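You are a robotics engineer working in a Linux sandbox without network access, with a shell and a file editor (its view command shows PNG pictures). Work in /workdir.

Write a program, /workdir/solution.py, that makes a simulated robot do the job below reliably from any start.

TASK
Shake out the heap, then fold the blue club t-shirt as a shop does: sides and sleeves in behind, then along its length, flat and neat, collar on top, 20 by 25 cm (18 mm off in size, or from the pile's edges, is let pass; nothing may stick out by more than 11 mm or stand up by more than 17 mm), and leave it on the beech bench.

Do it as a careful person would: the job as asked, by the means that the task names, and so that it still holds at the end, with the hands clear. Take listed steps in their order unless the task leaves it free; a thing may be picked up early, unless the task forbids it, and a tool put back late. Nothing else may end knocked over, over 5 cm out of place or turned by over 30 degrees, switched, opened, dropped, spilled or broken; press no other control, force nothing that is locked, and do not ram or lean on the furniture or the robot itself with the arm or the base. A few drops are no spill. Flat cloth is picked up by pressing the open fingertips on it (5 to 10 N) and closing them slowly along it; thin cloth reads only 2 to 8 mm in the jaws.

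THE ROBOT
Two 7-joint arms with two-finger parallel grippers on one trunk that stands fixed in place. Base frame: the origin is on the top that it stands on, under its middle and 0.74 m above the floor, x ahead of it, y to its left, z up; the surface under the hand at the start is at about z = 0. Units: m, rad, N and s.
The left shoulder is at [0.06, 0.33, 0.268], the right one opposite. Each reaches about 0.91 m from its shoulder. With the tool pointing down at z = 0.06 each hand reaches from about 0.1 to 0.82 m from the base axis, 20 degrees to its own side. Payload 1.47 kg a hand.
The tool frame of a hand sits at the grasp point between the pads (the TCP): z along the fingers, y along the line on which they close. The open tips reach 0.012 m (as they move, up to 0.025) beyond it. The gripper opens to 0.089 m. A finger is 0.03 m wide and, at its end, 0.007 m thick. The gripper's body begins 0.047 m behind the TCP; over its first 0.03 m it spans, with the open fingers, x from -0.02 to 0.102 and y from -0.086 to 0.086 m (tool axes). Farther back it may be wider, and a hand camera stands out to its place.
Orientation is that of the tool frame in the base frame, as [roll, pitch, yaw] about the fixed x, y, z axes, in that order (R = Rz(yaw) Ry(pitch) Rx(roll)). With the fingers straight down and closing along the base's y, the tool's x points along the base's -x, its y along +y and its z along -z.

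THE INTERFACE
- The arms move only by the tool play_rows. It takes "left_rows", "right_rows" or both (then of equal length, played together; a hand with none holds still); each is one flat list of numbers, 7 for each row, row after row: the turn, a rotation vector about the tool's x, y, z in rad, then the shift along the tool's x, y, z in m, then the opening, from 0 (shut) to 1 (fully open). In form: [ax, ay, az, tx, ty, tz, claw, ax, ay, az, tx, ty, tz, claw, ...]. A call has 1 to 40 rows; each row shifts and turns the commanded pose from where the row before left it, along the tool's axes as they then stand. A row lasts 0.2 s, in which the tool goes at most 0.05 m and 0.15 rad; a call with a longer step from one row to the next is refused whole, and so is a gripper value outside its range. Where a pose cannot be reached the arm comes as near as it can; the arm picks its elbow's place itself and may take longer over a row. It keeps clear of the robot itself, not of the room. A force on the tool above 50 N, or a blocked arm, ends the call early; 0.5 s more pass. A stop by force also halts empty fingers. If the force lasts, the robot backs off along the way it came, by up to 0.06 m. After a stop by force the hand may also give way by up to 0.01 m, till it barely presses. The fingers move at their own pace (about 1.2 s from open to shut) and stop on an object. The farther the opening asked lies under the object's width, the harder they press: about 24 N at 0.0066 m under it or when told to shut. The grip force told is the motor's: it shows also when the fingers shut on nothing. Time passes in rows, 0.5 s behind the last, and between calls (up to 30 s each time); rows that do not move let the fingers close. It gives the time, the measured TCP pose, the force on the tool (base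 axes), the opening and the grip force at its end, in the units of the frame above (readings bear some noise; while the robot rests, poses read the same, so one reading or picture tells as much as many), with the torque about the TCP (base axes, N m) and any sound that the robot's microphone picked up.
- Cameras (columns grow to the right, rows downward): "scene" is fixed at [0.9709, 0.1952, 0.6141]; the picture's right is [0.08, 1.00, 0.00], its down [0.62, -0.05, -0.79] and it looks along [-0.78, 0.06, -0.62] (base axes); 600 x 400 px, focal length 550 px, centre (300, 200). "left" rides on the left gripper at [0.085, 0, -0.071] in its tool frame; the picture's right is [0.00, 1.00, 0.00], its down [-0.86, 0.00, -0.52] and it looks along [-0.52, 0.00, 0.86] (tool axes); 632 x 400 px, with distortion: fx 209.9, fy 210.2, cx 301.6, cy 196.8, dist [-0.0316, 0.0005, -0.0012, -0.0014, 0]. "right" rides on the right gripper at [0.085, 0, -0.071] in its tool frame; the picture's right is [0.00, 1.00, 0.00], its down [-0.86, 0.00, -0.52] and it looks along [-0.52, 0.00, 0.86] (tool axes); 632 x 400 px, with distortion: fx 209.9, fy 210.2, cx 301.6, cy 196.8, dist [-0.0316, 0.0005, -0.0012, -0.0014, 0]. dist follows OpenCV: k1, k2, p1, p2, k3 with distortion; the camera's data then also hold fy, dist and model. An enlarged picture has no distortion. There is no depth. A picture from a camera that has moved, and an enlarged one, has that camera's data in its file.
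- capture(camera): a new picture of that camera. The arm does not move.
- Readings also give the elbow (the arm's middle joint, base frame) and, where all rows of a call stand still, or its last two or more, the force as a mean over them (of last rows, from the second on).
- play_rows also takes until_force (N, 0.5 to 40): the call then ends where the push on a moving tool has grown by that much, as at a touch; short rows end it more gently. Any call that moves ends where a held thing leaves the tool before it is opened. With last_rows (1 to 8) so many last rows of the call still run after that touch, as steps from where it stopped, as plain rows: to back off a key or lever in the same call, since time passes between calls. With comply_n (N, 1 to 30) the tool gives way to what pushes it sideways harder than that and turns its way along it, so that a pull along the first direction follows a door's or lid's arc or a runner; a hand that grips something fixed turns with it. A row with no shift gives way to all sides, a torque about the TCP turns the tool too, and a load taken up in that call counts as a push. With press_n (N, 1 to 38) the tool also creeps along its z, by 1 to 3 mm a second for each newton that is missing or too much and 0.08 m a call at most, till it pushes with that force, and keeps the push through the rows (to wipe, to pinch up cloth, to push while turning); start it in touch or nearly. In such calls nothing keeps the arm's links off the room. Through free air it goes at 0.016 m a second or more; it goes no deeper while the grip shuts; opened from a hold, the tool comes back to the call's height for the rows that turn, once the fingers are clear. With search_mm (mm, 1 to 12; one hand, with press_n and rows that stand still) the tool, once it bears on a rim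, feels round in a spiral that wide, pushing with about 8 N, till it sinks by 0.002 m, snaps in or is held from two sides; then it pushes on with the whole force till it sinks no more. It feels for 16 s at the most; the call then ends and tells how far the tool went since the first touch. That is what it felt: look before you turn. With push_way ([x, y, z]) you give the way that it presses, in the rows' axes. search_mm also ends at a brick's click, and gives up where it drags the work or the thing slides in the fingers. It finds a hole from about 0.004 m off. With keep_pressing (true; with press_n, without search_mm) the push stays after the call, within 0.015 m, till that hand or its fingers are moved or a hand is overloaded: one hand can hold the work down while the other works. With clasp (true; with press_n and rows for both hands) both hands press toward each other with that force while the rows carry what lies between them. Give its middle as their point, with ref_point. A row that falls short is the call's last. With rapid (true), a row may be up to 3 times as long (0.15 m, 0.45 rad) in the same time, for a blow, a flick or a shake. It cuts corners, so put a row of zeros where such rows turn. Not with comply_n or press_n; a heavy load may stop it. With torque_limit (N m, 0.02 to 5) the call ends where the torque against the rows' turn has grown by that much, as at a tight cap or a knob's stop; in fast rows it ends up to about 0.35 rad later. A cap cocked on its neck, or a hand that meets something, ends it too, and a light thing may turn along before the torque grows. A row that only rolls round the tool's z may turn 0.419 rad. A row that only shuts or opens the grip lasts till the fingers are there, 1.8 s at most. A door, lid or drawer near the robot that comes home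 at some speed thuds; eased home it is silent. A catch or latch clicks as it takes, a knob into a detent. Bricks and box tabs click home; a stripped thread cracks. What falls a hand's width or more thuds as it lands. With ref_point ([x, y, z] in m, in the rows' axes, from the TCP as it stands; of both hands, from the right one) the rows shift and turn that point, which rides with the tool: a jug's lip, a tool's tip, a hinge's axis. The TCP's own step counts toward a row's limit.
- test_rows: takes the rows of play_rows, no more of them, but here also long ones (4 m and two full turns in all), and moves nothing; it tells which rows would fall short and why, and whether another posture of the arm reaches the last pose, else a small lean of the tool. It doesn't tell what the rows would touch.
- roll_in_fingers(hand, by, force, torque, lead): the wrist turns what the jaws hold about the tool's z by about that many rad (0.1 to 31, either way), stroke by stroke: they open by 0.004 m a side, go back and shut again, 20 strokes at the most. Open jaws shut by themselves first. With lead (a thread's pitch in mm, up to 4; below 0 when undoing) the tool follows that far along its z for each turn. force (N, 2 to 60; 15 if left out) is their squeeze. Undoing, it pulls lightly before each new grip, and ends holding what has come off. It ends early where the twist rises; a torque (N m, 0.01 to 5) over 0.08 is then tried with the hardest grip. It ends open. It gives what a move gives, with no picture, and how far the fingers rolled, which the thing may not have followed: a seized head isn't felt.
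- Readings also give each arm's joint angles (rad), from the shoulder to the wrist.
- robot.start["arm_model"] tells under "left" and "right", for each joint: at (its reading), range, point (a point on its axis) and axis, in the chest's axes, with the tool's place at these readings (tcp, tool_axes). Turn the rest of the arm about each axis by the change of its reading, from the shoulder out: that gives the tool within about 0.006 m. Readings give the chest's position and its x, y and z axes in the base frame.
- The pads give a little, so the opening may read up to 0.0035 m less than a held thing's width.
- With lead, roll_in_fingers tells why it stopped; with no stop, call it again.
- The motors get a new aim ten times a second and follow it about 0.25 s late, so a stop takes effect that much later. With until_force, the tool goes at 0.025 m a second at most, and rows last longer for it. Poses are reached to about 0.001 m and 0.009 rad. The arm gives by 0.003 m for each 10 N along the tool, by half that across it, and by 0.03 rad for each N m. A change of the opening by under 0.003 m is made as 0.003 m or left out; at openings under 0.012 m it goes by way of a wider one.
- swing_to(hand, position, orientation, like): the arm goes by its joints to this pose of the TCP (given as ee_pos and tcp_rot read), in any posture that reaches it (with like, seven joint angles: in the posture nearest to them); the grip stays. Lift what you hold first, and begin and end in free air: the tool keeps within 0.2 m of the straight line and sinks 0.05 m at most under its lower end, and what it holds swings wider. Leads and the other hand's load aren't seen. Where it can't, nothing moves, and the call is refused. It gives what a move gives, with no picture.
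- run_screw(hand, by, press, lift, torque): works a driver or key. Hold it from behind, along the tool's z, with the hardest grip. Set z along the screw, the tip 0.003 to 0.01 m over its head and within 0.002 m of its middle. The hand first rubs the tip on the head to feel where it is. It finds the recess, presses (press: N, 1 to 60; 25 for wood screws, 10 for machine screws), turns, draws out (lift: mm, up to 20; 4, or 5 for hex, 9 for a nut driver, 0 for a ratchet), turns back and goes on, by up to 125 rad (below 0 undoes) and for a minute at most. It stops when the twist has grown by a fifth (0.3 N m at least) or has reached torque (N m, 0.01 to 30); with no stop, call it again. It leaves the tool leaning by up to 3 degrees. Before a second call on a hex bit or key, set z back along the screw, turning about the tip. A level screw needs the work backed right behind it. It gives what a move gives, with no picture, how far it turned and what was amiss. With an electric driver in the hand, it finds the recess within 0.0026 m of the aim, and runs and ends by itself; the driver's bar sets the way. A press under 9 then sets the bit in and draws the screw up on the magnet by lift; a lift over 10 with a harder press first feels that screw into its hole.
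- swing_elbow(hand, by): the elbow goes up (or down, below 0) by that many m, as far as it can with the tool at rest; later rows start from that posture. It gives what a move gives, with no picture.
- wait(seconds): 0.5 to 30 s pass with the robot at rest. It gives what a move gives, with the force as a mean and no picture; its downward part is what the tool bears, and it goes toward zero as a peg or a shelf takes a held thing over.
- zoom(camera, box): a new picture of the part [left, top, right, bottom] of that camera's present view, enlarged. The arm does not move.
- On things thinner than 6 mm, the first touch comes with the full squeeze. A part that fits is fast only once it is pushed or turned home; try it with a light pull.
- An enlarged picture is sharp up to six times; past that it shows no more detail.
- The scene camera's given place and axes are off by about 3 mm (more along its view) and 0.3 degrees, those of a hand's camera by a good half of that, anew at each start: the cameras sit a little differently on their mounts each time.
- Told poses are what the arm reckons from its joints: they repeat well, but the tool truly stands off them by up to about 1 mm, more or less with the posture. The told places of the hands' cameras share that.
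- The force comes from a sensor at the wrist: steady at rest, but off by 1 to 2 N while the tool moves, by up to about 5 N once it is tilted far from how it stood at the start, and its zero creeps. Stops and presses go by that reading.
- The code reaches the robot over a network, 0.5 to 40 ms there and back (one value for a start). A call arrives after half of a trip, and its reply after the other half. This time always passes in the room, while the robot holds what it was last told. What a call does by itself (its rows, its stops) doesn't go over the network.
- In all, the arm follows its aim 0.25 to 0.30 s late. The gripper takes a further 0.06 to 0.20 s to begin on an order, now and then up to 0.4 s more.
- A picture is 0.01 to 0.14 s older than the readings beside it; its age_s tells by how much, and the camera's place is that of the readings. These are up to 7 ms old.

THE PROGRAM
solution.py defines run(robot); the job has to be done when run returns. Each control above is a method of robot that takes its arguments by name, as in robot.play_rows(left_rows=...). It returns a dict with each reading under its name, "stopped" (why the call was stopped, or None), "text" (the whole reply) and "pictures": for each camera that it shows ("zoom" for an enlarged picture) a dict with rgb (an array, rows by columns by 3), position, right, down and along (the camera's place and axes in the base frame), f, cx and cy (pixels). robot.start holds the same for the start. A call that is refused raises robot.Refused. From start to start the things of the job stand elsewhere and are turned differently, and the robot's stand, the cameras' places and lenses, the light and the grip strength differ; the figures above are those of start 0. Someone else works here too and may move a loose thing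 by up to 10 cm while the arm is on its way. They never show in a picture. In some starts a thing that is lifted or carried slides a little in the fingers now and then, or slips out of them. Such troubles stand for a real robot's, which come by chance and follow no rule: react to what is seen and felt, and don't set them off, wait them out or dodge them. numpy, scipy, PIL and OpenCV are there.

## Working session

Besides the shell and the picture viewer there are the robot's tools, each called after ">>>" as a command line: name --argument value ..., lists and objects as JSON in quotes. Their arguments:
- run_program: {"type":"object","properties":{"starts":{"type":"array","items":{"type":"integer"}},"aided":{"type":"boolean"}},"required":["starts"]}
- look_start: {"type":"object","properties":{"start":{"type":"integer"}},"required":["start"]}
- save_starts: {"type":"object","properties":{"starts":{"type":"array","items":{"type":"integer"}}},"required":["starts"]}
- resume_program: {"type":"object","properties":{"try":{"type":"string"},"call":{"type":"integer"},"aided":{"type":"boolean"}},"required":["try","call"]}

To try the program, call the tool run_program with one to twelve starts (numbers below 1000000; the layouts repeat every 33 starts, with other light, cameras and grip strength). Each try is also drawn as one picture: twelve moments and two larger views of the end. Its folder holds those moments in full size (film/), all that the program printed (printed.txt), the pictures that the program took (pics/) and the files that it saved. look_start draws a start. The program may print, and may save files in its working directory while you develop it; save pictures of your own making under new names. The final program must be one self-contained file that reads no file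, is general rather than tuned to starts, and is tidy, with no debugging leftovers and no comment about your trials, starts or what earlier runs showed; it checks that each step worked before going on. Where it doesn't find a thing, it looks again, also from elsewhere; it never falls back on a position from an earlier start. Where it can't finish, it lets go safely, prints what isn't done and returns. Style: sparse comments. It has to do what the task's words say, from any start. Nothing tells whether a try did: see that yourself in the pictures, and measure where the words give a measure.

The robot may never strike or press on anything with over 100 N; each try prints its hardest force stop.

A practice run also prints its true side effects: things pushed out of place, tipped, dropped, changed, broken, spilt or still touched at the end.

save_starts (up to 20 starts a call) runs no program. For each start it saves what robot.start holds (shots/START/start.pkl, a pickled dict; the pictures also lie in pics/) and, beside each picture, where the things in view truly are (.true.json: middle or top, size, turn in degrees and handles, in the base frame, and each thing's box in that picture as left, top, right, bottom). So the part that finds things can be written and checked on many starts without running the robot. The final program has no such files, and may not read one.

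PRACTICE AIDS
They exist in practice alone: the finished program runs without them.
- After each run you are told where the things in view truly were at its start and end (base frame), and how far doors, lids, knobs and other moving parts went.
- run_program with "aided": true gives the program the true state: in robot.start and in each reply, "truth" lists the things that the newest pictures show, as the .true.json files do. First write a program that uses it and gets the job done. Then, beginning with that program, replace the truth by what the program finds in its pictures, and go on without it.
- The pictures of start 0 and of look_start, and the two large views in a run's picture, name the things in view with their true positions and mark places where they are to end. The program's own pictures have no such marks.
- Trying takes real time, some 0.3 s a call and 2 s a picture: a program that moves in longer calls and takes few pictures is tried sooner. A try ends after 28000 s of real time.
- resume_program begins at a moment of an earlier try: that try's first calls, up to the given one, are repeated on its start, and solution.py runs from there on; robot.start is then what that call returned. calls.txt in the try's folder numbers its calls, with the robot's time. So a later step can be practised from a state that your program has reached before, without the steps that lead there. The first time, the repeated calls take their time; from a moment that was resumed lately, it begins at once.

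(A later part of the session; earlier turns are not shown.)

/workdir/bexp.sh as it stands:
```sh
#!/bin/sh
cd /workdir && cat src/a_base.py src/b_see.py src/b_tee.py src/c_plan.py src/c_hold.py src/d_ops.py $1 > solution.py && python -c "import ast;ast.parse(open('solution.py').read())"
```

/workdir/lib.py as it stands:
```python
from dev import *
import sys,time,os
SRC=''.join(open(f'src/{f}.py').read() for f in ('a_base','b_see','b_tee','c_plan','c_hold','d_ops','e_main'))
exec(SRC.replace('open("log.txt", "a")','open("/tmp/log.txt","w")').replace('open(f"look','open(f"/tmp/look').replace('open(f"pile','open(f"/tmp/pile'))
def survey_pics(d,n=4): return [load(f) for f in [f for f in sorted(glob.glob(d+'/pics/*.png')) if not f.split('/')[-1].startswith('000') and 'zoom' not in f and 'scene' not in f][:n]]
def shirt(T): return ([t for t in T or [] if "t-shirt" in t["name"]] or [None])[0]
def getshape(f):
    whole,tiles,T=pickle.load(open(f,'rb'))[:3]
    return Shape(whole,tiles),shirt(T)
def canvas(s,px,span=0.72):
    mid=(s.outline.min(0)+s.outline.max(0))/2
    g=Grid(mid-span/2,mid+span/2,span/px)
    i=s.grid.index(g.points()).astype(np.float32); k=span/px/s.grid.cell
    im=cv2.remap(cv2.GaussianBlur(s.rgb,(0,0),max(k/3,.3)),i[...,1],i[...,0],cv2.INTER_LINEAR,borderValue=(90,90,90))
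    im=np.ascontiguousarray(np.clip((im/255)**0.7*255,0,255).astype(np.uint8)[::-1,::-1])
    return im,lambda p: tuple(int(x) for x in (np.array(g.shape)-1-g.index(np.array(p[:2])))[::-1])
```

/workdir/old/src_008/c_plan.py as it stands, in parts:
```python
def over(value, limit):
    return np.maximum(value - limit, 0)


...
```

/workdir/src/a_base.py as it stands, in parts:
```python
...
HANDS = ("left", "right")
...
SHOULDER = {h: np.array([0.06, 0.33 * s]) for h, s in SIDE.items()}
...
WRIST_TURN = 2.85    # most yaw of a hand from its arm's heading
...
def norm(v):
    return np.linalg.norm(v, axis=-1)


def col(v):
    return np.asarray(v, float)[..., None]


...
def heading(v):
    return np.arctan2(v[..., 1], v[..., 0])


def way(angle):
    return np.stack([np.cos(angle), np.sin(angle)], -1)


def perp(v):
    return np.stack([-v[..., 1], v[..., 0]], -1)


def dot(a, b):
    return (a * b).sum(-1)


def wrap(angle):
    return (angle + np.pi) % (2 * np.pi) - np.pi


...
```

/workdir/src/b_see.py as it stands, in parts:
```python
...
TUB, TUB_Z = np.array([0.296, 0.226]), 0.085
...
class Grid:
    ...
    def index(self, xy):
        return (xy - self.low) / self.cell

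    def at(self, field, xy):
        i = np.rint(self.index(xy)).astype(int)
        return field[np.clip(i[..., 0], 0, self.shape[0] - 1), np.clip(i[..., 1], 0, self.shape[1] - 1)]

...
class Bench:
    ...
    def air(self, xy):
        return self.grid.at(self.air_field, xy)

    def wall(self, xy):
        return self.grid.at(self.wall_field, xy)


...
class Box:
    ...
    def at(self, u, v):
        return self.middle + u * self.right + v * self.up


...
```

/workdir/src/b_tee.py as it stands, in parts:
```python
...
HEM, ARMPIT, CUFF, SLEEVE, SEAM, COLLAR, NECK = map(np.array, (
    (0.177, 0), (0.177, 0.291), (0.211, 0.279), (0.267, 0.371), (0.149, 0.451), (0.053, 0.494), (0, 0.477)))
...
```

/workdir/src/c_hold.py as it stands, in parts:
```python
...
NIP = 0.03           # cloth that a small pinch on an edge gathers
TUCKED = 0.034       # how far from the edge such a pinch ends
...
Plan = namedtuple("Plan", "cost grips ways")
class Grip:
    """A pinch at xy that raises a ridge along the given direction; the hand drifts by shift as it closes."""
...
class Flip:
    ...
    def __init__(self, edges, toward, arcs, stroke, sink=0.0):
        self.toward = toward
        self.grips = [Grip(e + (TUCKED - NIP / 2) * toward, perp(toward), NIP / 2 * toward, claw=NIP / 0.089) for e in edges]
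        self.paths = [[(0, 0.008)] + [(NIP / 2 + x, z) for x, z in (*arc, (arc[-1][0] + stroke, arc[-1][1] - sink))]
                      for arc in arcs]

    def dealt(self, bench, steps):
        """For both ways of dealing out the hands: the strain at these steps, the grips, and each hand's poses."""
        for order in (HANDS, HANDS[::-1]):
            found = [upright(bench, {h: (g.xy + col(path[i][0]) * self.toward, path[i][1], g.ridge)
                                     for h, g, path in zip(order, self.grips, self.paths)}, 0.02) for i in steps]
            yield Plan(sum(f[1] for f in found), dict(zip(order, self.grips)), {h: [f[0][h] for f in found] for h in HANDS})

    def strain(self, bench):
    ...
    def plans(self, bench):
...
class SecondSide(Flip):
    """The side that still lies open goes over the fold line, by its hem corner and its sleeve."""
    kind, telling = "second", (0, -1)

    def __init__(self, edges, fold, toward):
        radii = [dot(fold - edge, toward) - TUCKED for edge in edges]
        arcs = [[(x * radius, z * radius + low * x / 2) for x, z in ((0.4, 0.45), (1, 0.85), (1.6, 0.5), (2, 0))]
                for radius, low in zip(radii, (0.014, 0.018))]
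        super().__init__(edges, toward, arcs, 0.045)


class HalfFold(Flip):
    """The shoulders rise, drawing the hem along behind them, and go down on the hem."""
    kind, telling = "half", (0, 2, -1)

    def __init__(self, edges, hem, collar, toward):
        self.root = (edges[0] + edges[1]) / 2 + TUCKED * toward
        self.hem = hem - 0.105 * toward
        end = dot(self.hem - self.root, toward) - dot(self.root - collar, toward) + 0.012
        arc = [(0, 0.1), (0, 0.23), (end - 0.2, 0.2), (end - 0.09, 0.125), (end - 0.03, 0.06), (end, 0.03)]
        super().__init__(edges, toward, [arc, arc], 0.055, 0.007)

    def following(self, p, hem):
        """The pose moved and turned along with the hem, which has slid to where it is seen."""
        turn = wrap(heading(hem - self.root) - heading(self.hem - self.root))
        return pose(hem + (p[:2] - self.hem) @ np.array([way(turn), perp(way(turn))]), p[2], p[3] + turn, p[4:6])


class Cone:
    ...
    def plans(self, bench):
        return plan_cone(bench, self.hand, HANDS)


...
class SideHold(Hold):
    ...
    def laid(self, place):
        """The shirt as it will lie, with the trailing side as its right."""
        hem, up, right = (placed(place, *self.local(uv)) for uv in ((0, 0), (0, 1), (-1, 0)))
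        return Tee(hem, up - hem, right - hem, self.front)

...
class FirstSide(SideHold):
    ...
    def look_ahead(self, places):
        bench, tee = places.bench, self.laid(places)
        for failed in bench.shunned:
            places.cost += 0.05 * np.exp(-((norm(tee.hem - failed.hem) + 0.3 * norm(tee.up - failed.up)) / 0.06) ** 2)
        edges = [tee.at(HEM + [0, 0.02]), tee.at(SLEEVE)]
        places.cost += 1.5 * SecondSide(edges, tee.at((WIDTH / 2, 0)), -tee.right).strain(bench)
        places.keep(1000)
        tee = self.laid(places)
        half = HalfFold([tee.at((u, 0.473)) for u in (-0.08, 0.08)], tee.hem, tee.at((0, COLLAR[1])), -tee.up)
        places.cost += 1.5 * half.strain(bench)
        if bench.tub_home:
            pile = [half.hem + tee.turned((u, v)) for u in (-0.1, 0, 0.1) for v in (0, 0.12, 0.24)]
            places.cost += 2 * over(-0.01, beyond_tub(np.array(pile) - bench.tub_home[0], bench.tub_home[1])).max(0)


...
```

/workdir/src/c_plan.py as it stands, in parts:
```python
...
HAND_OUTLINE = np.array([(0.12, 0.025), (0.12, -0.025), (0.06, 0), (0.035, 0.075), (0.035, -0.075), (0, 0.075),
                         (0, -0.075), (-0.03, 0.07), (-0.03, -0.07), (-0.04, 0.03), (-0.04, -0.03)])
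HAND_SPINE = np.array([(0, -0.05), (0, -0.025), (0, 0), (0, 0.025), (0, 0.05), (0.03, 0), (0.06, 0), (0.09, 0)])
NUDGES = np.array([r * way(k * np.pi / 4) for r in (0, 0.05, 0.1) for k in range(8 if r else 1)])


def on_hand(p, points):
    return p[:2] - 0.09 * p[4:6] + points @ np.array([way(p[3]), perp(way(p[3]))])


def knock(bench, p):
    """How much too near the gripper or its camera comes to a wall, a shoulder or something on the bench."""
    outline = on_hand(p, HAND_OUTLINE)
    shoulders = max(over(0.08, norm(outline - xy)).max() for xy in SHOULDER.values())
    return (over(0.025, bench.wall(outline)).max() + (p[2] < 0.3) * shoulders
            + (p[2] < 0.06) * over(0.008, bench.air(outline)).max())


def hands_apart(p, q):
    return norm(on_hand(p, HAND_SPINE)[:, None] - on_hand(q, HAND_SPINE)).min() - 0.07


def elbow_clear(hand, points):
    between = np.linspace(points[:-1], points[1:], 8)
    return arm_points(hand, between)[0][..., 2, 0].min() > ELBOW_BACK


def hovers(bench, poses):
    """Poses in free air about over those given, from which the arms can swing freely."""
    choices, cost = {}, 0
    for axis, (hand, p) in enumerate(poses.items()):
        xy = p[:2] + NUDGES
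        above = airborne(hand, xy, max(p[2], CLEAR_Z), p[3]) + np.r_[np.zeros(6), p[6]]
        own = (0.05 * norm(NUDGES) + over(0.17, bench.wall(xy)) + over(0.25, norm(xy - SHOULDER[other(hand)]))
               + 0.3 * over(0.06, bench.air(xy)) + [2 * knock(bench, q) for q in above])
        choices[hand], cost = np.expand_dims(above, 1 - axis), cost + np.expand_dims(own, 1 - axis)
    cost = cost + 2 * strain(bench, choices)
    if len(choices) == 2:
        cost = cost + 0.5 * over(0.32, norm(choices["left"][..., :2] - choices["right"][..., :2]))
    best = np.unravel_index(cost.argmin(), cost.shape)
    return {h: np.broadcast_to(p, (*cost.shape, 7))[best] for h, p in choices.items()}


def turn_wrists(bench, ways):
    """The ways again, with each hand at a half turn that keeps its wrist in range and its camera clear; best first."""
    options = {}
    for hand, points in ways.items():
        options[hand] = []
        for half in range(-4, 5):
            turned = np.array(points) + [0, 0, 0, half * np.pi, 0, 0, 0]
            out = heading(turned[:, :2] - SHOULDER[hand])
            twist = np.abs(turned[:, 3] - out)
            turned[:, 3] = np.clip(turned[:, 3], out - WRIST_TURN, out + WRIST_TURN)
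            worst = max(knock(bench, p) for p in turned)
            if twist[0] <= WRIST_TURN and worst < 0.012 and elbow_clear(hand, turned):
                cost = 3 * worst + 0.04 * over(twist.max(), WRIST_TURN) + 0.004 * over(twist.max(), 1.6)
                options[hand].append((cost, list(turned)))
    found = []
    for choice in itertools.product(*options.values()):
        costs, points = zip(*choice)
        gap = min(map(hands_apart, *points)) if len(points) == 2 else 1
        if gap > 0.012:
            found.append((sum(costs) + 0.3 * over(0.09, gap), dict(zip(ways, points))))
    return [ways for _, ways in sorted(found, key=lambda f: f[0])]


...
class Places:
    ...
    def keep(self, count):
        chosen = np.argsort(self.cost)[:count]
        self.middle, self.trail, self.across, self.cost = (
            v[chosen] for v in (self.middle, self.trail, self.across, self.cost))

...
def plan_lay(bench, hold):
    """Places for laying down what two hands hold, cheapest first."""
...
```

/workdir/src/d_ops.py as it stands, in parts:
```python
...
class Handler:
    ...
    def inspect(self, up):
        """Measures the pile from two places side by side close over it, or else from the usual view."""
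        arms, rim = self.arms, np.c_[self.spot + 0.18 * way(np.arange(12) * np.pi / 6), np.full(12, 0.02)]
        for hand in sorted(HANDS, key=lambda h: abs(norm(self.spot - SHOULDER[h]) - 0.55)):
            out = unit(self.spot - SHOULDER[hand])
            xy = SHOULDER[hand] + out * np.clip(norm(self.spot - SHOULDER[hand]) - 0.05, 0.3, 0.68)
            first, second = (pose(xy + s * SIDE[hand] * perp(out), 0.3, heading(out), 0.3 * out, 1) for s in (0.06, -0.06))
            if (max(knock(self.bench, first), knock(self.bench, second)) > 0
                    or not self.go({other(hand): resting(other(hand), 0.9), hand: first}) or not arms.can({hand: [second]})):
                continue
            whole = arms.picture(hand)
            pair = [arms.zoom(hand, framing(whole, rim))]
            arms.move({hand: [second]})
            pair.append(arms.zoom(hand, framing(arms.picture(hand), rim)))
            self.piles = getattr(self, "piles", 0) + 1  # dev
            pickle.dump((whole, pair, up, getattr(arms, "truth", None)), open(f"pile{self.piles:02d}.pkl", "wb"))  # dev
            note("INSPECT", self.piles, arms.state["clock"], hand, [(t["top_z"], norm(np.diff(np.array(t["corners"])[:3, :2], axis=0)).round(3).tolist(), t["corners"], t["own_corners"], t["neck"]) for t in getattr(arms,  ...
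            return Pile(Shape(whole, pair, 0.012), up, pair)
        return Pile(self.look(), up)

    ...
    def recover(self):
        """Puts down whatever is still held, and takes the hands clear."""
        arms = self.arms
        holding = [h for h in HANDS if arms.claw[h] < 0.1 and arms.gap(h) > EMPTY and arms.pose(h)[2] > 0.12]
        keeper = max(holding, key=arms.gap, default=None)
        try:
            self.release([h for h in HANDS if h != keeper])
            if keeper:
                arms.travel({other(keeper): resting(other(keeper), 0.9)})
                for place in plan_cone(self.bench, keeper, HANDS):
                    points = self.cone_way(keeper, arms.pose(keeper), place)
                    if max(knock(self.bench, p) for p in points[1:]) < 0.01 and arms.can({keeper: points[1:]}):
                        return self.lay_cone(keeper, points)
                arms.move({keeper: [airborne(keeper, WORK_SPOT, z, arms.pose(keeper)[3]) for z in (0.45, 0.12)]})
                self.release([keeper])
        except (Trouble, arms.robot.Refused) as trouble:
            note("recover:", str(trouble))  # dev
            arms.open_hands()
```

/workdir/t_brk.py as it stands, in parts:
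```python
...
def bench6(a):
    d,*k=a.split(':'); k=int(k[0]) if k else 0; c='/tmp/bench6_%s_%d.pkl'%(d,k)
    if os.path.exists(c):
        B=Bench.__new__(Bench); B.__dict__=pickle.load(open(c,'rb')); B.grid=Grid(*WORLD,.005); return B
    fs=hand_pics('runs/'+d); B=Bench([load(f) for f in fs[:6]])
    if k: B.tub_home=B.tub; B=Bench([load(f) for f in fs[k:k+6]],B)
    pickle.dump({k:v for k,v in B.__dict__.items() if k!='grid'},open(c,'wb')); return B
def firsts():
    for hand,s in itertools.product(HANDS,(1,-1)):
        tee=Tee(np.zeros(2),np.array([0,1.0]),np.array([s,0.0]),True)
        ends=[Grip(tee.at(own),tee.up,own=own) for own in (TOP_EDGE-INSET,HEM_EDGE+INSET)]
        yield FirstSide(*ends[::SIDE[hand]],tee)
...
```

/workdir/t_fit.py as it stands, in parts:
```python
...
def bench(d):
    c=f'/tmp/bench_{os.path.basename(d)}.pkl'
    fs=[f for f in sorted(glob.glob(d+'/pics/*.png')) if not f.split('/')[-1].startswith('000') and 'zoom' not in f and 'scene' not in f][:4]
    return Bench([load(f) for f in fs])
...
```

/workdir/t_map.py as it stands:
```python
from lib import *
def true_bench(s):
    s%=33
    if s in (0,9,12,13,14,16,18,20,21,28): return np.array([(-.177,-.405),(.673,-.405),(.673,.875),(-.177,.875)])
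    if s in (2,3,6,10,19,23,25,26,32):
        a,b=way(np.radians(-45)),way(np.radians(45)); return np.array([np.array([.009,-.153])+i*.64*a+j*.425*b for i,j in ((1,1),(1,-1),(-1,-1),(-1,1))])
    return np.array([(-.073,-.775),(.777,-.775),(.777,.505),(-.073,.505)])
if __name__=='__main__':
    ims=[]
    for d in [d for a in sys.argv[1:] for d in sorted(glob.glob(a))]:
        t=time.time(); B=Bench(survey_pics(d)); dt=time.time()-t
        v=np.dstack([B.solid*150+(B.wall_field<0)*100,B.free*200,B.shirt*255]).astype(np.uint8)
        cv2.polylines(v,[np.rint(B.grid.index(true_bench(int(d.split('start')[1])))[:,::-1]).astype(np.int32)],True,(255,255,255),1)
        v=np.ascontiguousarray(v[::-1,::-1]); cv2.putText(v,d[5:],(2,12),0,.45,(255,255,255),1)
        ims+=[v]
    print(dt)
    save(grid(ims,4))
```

```bash
cd /workdir && cat > t_why.py <<'EOF'
from t_brk import *
def why(B,ways):
    for hand,points in ways.items():
        for half in range(-4,5):
            t=np.array(points)+[0,0,0,half*np.pi,0,0,0]; out=heading(t[:,:2]-SHOULDER[hand]); tw=np.abs(t[:,3]-out)
            if tw[0]>3.5: continue
            t[:,3]=np.clip(t[:,3],out-WRIST_TURN,out+WRIST_TURN)
            print('     ',hand,half,'twist',tw[0].round(2),tw.max().round(2),'knock',np.round([knock(B,p) for p in t],3).tolist(),'elbow',elbow_clear(hand,t))
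def flips(tee):
    S=SecondSide([tee.at(HEM+[0,.02]),tee.at(SLEEVE)],tee.at((.1,0)),-tee.right)
    H=HalfFold([tee.at((u,.473)) for u in (-.078,.078)],tee.hem,tee.at((0,COLLAR[1])),-tee.up)
    return S,H
if __name__=='__main__':
  for a in sys.argv[1:]:
    B=bench6(a)
    for hold in firsts():
        pl=plan_lay(B,hold)[0]; tee=hold.laid(pl)
        ok=[[len(turn_wrists(B,p.ways)) for p in F.plans(B)] for F in flips(tee)]
        print(a,hold.site,round(pl.cost,3),ok)
        if pl.cost<.3:
            for F,o in zip(flips(tee),ok):
                if not any(o) and o: print('   ',F.kind); why(B,F.plans(B)[0].ways)
EOF
timeout 500 python t_why.py 014_start21 014_start11 014_start25:8 014_start21:8 014_start11:8; cat t_map2.py | head -20
```

```text
014_start21 ('left', 1) 0.192 [[0, 0], [0]]
    second
      left 0 twist 2.27 2.75 knock [0.059, 0.0, 0.0, 0.0, 0.0, 0.0] elbow True
      left 1 twist 0.87 0.87 knock [0.0, 0.0, 0.0, 0.0, 0.0, 0.0] elbow True
      right 1 twist 0.85 1.07 knock [0.019, 0.0, 0.0, 0.0, 0.0, 0.0] elbow True
      right 2 twist 2.29 2.29 knock [0.018, 0.0, 0.0, 0.0, 0.0, 0.0] elbow True
    half
      left 0 twist 1.25 1.25 knock [0.0, 0.0, 0.0, 0.0, 0.0, 0.0, 0.0, 0.0] elbow True
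      left 1 twist 1.89 2.43 knock [0.0, 0.0, 0.0, 0.0, 0.0, 0.0, 0.0, 0.0] elbow True
      right 0 twist 2.05 2.44 knock [0.0, 0.0, 0.0, 0.0, 0.0, 0.0, 0.042, 0.029] elbow True
      right 1 twist 1.09 1.09 knock [0.0, 0.0, 0.0, 0.0, 0.0, 0.0, 0.0, 0.0] elbow True
014_start21 ('left', -1) 0.496 [[2, 1], [1]]
014_start21 ('right', -1) 0.255 [[2], [0]]
    half
      left -2 twist 2.61 3.27 knock [0.0, 0.0, 0.0, 0.0, 0.0, 0.0, 0.0, 0.0] elbow True
      left -1 twist 0.53 0.53 knock [0.0, 0.0, 0.0, 0.0, 0.0, 0.0, 0.0, 0.0] elbow True
      right -1 twist 0.79 1.11 knock [0.029, 0.0, 0.0, 0.0, 0.0, 0.0, 0.0, 0.0] elbow True
      right 0 twist 2.35 2.35 knock [0.022, 0.0, 0.0, 0.0, 0.0, 0.0, 0.0, 0.0] elbow True
014_start21 ('right', 1) 0.216 [[1, 1], [0]]
    half
      left 0 twist 1.37 1.37 knock [0.0, 0.0, 0.0, 0.0, 0.0, 0.0, 0.0, 0.0] elbow True
      left 1 twist 1.77 2.05 knock [0.0, 0.0, 0.0, 0.0, 0.0, 0.0, 0.0, 0.0] elbow True
      right 0 twist 2.2 2.73 knock [0.0, 0.0, 0.0, 0.0, 0.0, 0.0, 0.03, 0.019] elbow True
      right 1 twist 0.95 0.95 knock [0.0, 0.0, 0.0, 0.0, 0.0, 0.0, 0.0, 0.0] elbow True
014_start11 ('left', 1) 0.18 [[2, 4], [0]]
    half
      left 0 twist 1.05 1.05 knock [0.0, 0.0, 0.0, 0.0, 0.0, 0.0, 0.0, 0.0] elbow True
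      left 1 twist 2.09 2.56 knock [0.024, 0.0, 0.0, 0.0, 0.0, 0.0, 0.043, 0.0] elbow True
      right 0 twist 1.86 2.24 knock [0.0, 0.0, 0.0, 0.0, 0.0, 0.0, 0.0, 0.0] elbow True
      right 1 twist 1.28 1.28 knock [0.0, 0.0, 0.0, 0.0, 0.0, 0.0, 0.0, 0.0] elbow True
014_start11 ('left', -1) 0.192 [[2], [3, 1]]
014_start11 ('right', -1) 0.425 [[0], [1]]
014_start11 ('right', 1) 0.188 [[0, 0], [0]]
    second
      left -1 twist 2.51 2.51 knock [0.0, 0.0, 0.0, 0.0, 0.022, 0.05] elbow True
      left 0 twist 0.63 0.95 knock [0.0, 0.0, 0.0, 0.0, 0.0, 0.0] elbow True
      right 0 twist 1.06 1.06 knock [0.015, 0.0, 0.0, 0.0, 0.0, 0.0] elbow True
      right 1 twist 2.08 2.54 knock [0.024, 0.0, 0.0, 0.0, 0.0, 0.0] elbow True
    half
      left 0 twist 1.21 1.21 knock [0.0, 0.0, 0.0, 0.0, 0.0, 0.0, 0.0, 0.0] elbow True
      left 1 twist 1.93 2.26 knock [0.0, 0.0, 0.0, 0.0, 0.0, 0.0, 0.013, 0.018] elbow True
      right 0 twist 2.06 2.98 knock [0.0, 0.0, 0.0, 0.0, 0.0, 0.0, 0.0, 0.0] elbow True
      right 1 twist 1.09 1.09 knock [0.0, 0.0, 0.0, 0.0, 0.0, 0.0, 0.0, 0.0] elbow True
014_start25:8 ('left', 1) 0.325 [[2, 2], [1, 3]]
014_start25:8 ('left', -1) 0.25 [[2], [0, 0]]
    half
      left -1 twist 1.85 1.85 knock [0.0, 0.0, 0.0, 0.0, 0.0, 0.0, 0.0, 0.0] elbow True
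      left 0 twist 1.29 1.44 knock [0.0, 0.0, 0.0, 0.0, 0.0, 0.0, 0.0, 0.0] elbow True
      right 0 twist 0.75 0.75 knock [0.0, 0.0, 0.0, 0.0, 0.0, 0.0, 0.0, 0.0] elbow True
      right 1 twist 2.39 3.5 knock [0.013, 0.0, 0.0, 0.0, 0.0, 0.0, 0.0, 0.0] elbow True
014_start25:8 ('right', -1) 0.405 [[2, 2], [1, 3]]
014_start25:8 ('right', 1) 0.485 [[2, 1], [0]]
014_start21:8 ('left', 1) 0.087 [[2, 2], [0]]
    half
      left 0 twist 1.35 1.35 knock [0.0, 0.0, 0.0, 0.0, 0.0, 0.0, 0.0, 0.0] elbow True
      left 1 twist 1.8 2.1 knock [0.0, 0.0, 0.0, 0.0, 0.0, 0.0, 0.0, 0.0] elbow True
      right 0 twist 2.13 2.58 knock [0.0, 0.0, 0.0, 0.0, 0.0, 0.0, 0.033, 0.048] elbow True
      right 1 twist 1.02 1.02 knock [0.0, 0.0, 0.0, 0.0, 0.0, 0.0, 0.0, 0.0] elbow True
014_start21:8 ('left', -1) 0.162 [[4, 2], [0]]
    half
      left -1 twist 2.22 2.22 knock [0.0, 0.0, 0.0, 0.0, 0.0, 0.0, 0.0, 0.0] elbow True
      left 0 twist 0.92 1.3 knock [0.0, 0.0, 0.0, 0.0, 0.0, 0.0, 0.0, 0.0] elbow True
      right 0 twist 0.43 0.43 knock [0.0, 0.0, 0.0, 0.0, 0.0, 0.0, 0.0, 0.0] elbow True
      right 1 twist 2.71 3.39 knock [0.0, 0.0, 0.0, 0.0, 0.0, 0.0, 0.015, 0.0] elbow True
014_start21:8 ('right', -1) 0.101 [[2], [0, 0]]
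    half
      left -2 twist 2.54 3.09 knock [0.0, 0.0, 0.0, 0.0, 0.0, 0.0, 0.0, 0.0] elbow True
      left -1 twist 0.6 0.6 knock [0.0, 0.0, 0.0, 0.0, 0.0, 0.0, 0.0, 0.0] elbow True
      right -1 twist 0.58 0.99 knock [0.0, 0.0, 0.0, 0.0, 0.0, 0.0, 0.0, 0.0] elbow True
      right 0 twist 2.56 2.56 knock [0.029, 0.0, 0.0, 0.0, 0.0, 0.0, 0.0, 0.0] elbow True
014_start21:8 ('right', 1) 0.079 [[2, 4], [0]]
    half
      left 0 twist 1.35 1.35 knock [0.0, 0.0, 0.0, 0.0, 0.0, 0.0, 0.0, 0.0] elbow True
      left 1 twist 1.8 2.07 knock [0.0, 0.0, 0.0, 0.0, 0.0, 0.0, 0.0, 0.0] elbow True
      right 0 twist 2.19 2.8 knock [0.0, 0.0, 0.0, 0.0, 0.0, 0.0, 0.044, 0.035] elbow True
      right 1 twist 0.95 0.95 knock [0.0, 0.0, 0.0, 0.0, 0.0, 0.0, 0.0, 0.0] elbow True
014_start11:8 ('left', 1) 0.042 [[2, 4], [1]]
014_start11:8 ('left', -1) 0.04 [[2, 2], [3, 1]]
014_start11:8 ('right', -1) 0.04 [[2, 0], [1, 1]]
014_start11:8 ('right', 1) 0.037 [[2, 2], [1]]
from lib import *
from t_map import true_bench
def hand_pics(d): return [f for f in sorted(glob.glob(d+'/pics/*.png')) if not f.split('/')[-1].startswith('000') and 'zoom' not in f and 'scene' not in f]
if __name__=='__main__':
    ims=[]
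    for a in sys.argv[1:]:
        d,*k=a.split(':'); k=int(k[0]) if k else 0; fs=hand_pics('runs/'+d)
        B=Bench([load(f) for f in fs[:6]])
        if k: B=Bench([load(f) for f in fs[k:k+6]],B)
        v=np.dstack([B.solid*150+(B.wall_field<0)*100,B.free*200,B.shirt*255+(B.top&~B.shirt)*60]).astype(np.uint8)
        cv2.polylines(v,[np.rint(B.grid.index(true_bench(int(d.split('start')[1])))[:,::-1]).astype(np.int32)],True,(255,255,255),1)
        if B.tub:
            for p in B.tub_places(): cv2.circle(v,tuple(int(x) for x in B.grid.index(p)[::-1]),0,(255,255,0),-1)
        v=np.ascontiguousarray(v[::-1,::-1]); cv2.putText(v,a,(2,12),0,.45,(255,255,255),1)
        ims+=[v]
    save(grid(ims,4))
```

View /workdir/start0/pics/000_scene.png

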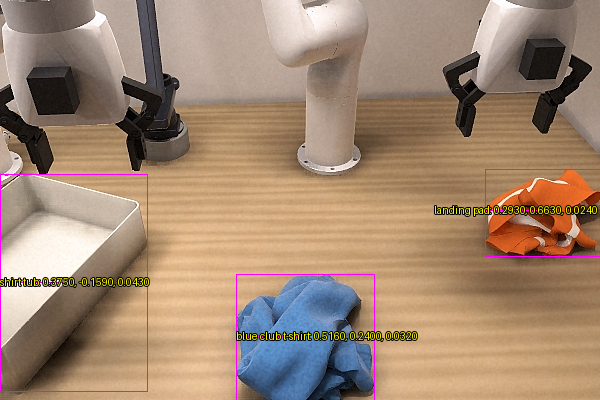

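```bash
cd /workdir && python - <<'EOF'
p='src/c_plan.py'; s=open(p).read()
a=s.index('def on_hand(p, points):'); b=s.index('def hands_apart')
s=s[:a]+'''def on_hand(p, points):
    p, (ahead, aside) = p[..., None, :], points.T
    return p[..., :2] - 0.09 * p[..., 4:6] + col(ahead) * way(p[..., 3]) + col(aside) * perp(way(p[..., 3]))


def knock(bench, p):
    """How much too near the gripper or its camera comes to a wall, a post of the robot or something on the bench."""
    outline, z, lean = on_hand(p, HAND_OUTLINE), p[..., 2:3], p[..., None, 4:6]
    low = z + 0.072 + dot(outline - p[..., None, :2], lean) < TUB_Z + 0.007
    posts = sum(over(radius, norm(outline - xy)) for xy, radius in POSTS)
    return (over(0.025, bench.wall(outline)) + (z < 0.3) * posts + low * over(0.008, bench.air(outline))).max(-1)


def awkwardness(bench, hand, points):
    """What it costs to go through these poses with the camera on the side that they give."""
    out = heading(points[..., :2] - SHOULDER[hand])
    twist = np.abs(wrap(points[0, ..., 3] - out[0]) - wrap(out - out[0]))
    return 4 * knock(bench, points).max(0) + 0.5 * over(twist[0], WRIST_TURN - 0.1) + 0.06 * over(twist.max(0), WRIST_TURN)


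'''+s[b:]
s=s.replace('''NUDGES =''','''POSTS = [(SHOULDER["left"], 0.08), (SHOULDER["right"], 0.08), (np.zeros(2), 0.05)]
NUDGES =''')
s=s.replace("[2 * knock(bench, q) for q in above]","2 * knock(bench, above)")
s=s.replace("worst = max(knock(bench, p) for p in turned)","worst = knock(bench, turned).max()")
open(p,'w').write(s)

p='src/c_hold.py'; s=open(p).read()
s=s.replace('''        self.grips = [Grip(e + (TUCKED - NIP / 2) * toward, perp(toward), NIP / 2 * toward, claw=NIP / 0.089) for e in edges]
''','''        outward = perp(toward) * col(np.sign(dot(edges[0] - edges[1], perp(toward))))
        self.grips = [Grip(edge + (TUCKED - NIP / 2) * toward, s * outward, NIP / 2 * toward, claw=NIP / 0.089)
                      for edge, s in zip(edges, (1, -1))]
''')
s=s.replace('''            yield Plan(sum(f[1] for f in found), dict(zip(order, self.grips)), {h: [f[0][h] for f in found] for h in HANDS})
''','''            ways = {h: np.array([poses[h] for poses, _ in found]) for h in HANDS}
            cost = sum(np.min([awkwardness(bench, h, w + [0, 0, 0, turn, 0, 0, 0]) for turn in self.turns], 0) for h, w in ways.items())
            yield Plan(cost + sum(f[1] for f in found), dict(zip(order, self.grips)), ways)
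''')
s=s.replace('''kind, telling = "second", (0, -1)''','''kind, telling, turns = "second", (0, -1), (0, np.pi)''')
s=s.replace('''kind, telling = "half", (0, 2, -1)''','''kind, telling, turns = "half", (0, 2, -1), (0,)''')
s=s.replace("places.keep(1000)","places.keep(1800)")
open(p,'w').write(s)
p='src/d_ops.py'; s=open(p).read()
s=s.replace("if max(knock(self.bench, p) for p in points[1:]) < 0.01 and","if knock(self.bench, np.array(points[1:])).max() < 0.01 and")
s=s.replace("if (max(knock(self.bench, first), knock(self.bench, second)) > 0\n","if (knock(self.bench, np.array([first, second])).any()\n")
open(p,'w').write(s)
EOF
time timeout 560 python t_why.py 014_start21:8 014_start11:8 014_start25:8 014_start10:8 014_start14:8 014_start19:8 014_start2:8 014_start26:8 014_start28:8 014_start3:8 014_start32:8 014_start6:8
```

```text
014_start21:8 ('left', 1) 0.223 [[4, 4], [0]]
    half
      left -1 twist 1.44 1.44 knock [0.0, 0.0, 0.0, 0.0, 0.0, 0.0, 0.0, 0.0] elbow True
      left 0 twist 1.71 1.9 knock [0.0, 0.0, 0.0, 0.0, 0.0, 0.0, 0.0, 0.0] elbow True
      right 0 twist 2.24 2.75 knock [0.0, 0.0, 0.0, 0.0, 0.0, 0.0, 0.033, 0.003] elbow True
      right 1 twist 0.9 0.9 knock [0.0, 0.0, 0.0, 0.0, 0.0, 0.0, 0.0, 0.0] elbow True
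014_start21:8 ('left', -1) 0.192 [[2, 2], [1]]
014_start21:8 ('right', -1) 0.135 [[2], [1, 1]]
014_start21:8 ('right', 1) 0.079 [[2, 4], [1]]
014_start11:8 ('left', 1) 0.042 [[2, 4], [1]]
014_start11:8 ('left', -1) 0.04 [[2, 2], [3, 1]]
014_start11:8 ('right', -1) 0.047 [[2, 0], [1, 1]]
014_start11:8 ('right', 1) 0.044 [[2, 1], [1]]
014_start25:8 ('left', 1) 0.402 [[4], [1, 1]]
014_start25:8 ('left', -1) 0.317 [[2], [1, 1]]
014_start25:8 ('right', -1) 0.461 [[2, 2], [1, 3]]
014_start25:8 ('right', 1) 0.514 [[4, 1], [1, 1]]
014_start10:8 ('left', 1) 0.606 [[2, 2], [1, 1]]
014_start10:8 ('left', -1) 0.682 [[1, 2], [0, 1]]
014_start10:8 ('right', -1) 0.582 [[0, 0], [1, 3]]
014_start10:8 ('right', 1) 0.737 [[1, 0], [1, 1]]
014_start14:8 ('left', 1) 0.206 [[4, 4], [0]]
    half
      left -1 twist 1.44 1.44 knock [0.0, 0.0, 0.0, 0.0, 0.0, 0.0, 0.0, 0.0] elbow True
      left 0 twist 1.71 1.9 knock [0.0, 0.0, 0.0, 0.0, 0.0, 0.0, 0.0, 0.0] elbow True
      right 0 twist 2.24 2.75 knock [0.0, 0.0, 0.0, 0.0, 0.0, 0.0, 0.029, 0.0] elbow True
      right 1 twist 0.9 0.9 knock [0.0, 0.0, 0.0, 0.0, 0.0, 0.0, 0.0, 0.0] elbow True
014_start14:8 ('left', -1) 0.225 [[4, 2], [1]]
014_start14:8 ('right', -1) 0.119 [[4], [1, 1]]
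014_start14:8 ('right', 1) 0.075 [[4], [1, 1]]
014_start19:8 ('left', 1) 0.574 [[2, 2], [1, 1]]
014_start19:8 ('left', -1) 0.899 [[0], [1, 0]]
014_start19:8 ('right', -1) 1.01 [[0], [1]]
014_start19:8 ('right', 1) 0.708 [[2, 1], [0]]
014_start2:8 ('left', 1) 0.315 [[2, 2], [1, 3]]
014_start2:8 ('left', -1) 0.366 [[1], [1, 1]]
014_start2:8 ('right', -1) 0.504 [[1, 0], [1, 3]]
014_start2:8 ('right', 1) 0.505 [[2, 1], [1]]
014_start26:8 ('left', 1) 0.33 [[4], [1, 1]]
014_start26:8 ('left', -1) 0.299 [[2], [1, 1]]
014_start26:8 ('right', -1) 0.454 [[2, 0], [1, 3]]
014_start26:8 ('right', 1) 0.517 [[2, 1], [1]]
014_start28:8 ('left', 1) 0.059 [[4, 4], [1]]
014_start28:8 ('left', -1) 0.247 [[0, 0], [1]]
    second
      left -2 twist 3.05 4.1 knock [0.0, 0.0, 0.0, 0.0, 0.0, 0.0] elbow True
      left -1 twist 0.09 0.96 knock [0.0, 0.0, 0.0, 0.0, 0.0, 0.0] elbow True
      left 0 twist 3.23 3.23 knock [0.0, 0.0, 0.0, 0.0, 0.0, 0.0] elbow True
      right 0 twist 1.46 1.48 knock [0.018, 0.0, 0.0, 0.0, 0.0, 0.0] elbow True
      right 1 twist 1.69 1.69 knock [0.013, 0.0, 0.0, 0.0, 0.0, 0.0] elbow True
014_start28:8 ('right', -1) 0.059 [[2, 2], [3, 1]]
014_start28:8 ('right', 1) 0.034 [[4], [1, 1]]
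014_start3:8 ('left', 1) 0.428 [[2, 2], [1, 1]]
014_start3:8 ('left', -1) 0.606 [[4, 0], [1, 1]]
014_start3:8 ('right', -1) 0.641 [[1, 0], [1, 3]]
014_start3:8 ('right', 1) 0.627 [[2, 1], [1]]
014_start32:8 ('left', 1) 0.609 [[2], [1]]
014_start32:8 ('left', -1) 0.751 [[0], [0, 1]]
014_start32:8 ('right', -1) 0.632 [[1, 1], [1, 1]]
014_start32:8 ('right', 1) 0.757 [[1, 0], [1, 1]]
014_start6:8 ('left', 1) 0.4 [[2, 2], [1, 2]]
014_start6:8 ('left', -1) 0.466 [[1, 0], [1, 1]]
014_start6:8 ('right', -1) 0.78 [[0, 0], [1, 3]]
014_start6:8 ('right', 1) 0.619 [[4, 4], [1, 3]]
real	2m23.777s
user	2m12.782s
sys	0m10.041s
```

```bash
cd /workdir && timeout 560 python t_brk.py 014_start10:8 014_start19:8 014_start32:8 014_start3:8 014_start25:8 | cut -c1-220
```

```text
014_start10:8 ('left', 1) 0.606 {'reach': 0.0, 'room': 0.037, 'p0': 0.0, 'p1': 0.0, 'p2': 0.014, 'p3': 0.106, 'second': [0.107, 0.0], 'half': [0.042, 0.049, 0.016]}
014_start10:8 ('left', -1) 0.682 {'reach': 0.011, 'room': 0.028, 'p0': 0.078, 'p1': 0.059, 'p2': 0.003, 'p3': 0.005, 'second': [0.145, 0.004], 'half': [0.123, 0.059, 0.008]}
014_start10:8 ('right', -1) 0.582 {'reach': 0.025, 'room': 0.056, 'p0': 0.067, 'p1': 0.046, 'p2': 0.003, 'p3': 0.039, 'second': [0.135, 0.0], 'half': [0.0, 0.034, 0.006]}
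014_start10:8 ('right', 1) 0.737 {'reach': 0.0, 'room': 0.106, 'p0': 0.0, 'p1': 0.0, 'p2': 0.04, 'p3': 0.102, 'second': [0.198, 0.001], 'half': [0.008, 0.015, 0.017]}
014_start19:8 ('left', 1) 0.574 {'reach': 0.0, 'room': 0.037, 'p0': 0.0, 'p1': 0.0, 'p2': 0.014, 'p3': 0.116, 'second': [0.107, 0.0], 'half': [0.042, 0.049, 0.008]}
014_start19:8 ('left', -1) 0.899 {'reach': 0.017, 'room': 0.048, 'p0': 0.176, 'p1': 0.031, 'p2': 0.002, 'p3': 0.037, 'second': [0.307, 0.0], 'half': [0.019, 0.0, 0.0]}
014_start19:8 ('right', -1) 1.01 {'reach': 0.024, 'room': 0.068, 'p0': 0.066, 'p1': 0.046, 'p2': 0.003, 'p3': 0.051, 'second': [0.324, 0.0], 'half': [0.038, 0.061, 0.0]}
014_start19:8 ('right', 1) 0.708 {'reach': 0.0, 'room': 0.134, 'p0': 0.0, 'p1': 0.0, 'p2': 0.016, 'p3': 0.075, 'second': [0.219, 0.0], 'half': [0.012, 0.032, 0.016]}
014_start32:8 ('left', 1) 0.609 {'reach': 0.0, 'room': 0.08, 'p0': 0.0, 'p1': 0.0, 'p2': 0.009, 'p3': 0.055, 'second': [0.182, 0.0], 'half': [0.098, 0.031, 0.012]}
014_start32:8 ('left', -1) 0.751 {'reach': 0.011, 'room': 0.035, 'p0': 0.078, 'p1': 0.059, 'p2': 0.003, 'p3': 0.005, 'second': [0.196, 0.004], 'half': [0.123, 0.059, 0.008]}
014_start32:8 ('right', -1) 0.632 {'reach': 0.01, 'room': 0.049, 'p0': 0.081, 'p1': 0.044, 'p2': 0.004, 'p3': 0.025, 'second': [0.15, 0.0], 'half': [0.022, 0.049, 0.004]}
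014_start32:8 ('right', 1) 0.757 {'reach': 0.0, 'room': 0.105, 'p0': 0.0, 'p1': 0.0, 'p2': 0.04, 'p3': 0.116, 'second': [0.197, 0.013], 'half': [0.012, 0.015, 0.017]}
014_start3:8 ('left', 1) 0.428 {'reach': 0.0, 'room': 0.018, 'p0': 0.0, 'p1': 0.0, 'p2': 0.002, 'p3': 0.073, 'second': [0.084, 0.0], 'half': [0.03, 0.023, 0.016]}
014_start3:8 ('left', -1) 0.606 {'reach': 0.024, 'room': 0.077, 'p0': 0.179, 'p1': 0.019, 'p2': 0.003, 'p3': 0.052, 'second': [0.076, 0.0], 'half': [0.008, 0.0, 0.013]}
014_start3:8 ('right', -1) 0.641 {'reach': 0.025, 'room': 0.05, 'p0': 0.138, 'p1': 0.037, 'p2': 0.003, 'p3': 0.032, 'second': [0.143, 0.0], 'half': [0.0, 0.037, 0.008]}
014_start3:8 ('right', 1) 0.627 {'reach': 0.0, 'room': 0.104, 'p0': 0.0, 'p1': 0.0, 'p2': 0.025, 'p3': 0.075, 'second': [0.197, 0.0], 'half': [0.012, 0.027, 0.066]}
014_start25:8 ('left', 1) 0.402 {'reach': 0.0, 'room': 0.024, 'p0': 0.0, 'p1': 0.0, 'p2': 0.003, 'p3': 0.006, 'second': [0.098, 0.0], 'half': [0.004, 0.0, 0.073]}
014_start25:8 ('left', -1) 0.317 {'reach': 0.007, 'room': 0.014, 'p0': 0.093, 'p1': 0.019, 'p2': 0.003, 'p3': 0.018, 'second': [0.072, 0.0], 'half': [0.007, 0.0, 0.008]}
014_start25:8 ('right', -1) 0.461 {'reach': 0.0, 'room': 0.002, 'p0': 0.16, 'p1': 0.057, 'p2': 0.003, 'p3': 0.005, 'second': [0.041, 0.0], 'half': [0.01, 0.051, 0.008]}
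014_start25:8 ('right', 1) 0.514 {'reach': 0.015, 'room': 0.015, 'p0': 0.064, 'p1': 0.016, 'p2': 0.12, 'p3': 0.097, 'second': [0.069, 0.0], 'half': [0.008, 0.0, 0.0]}
```

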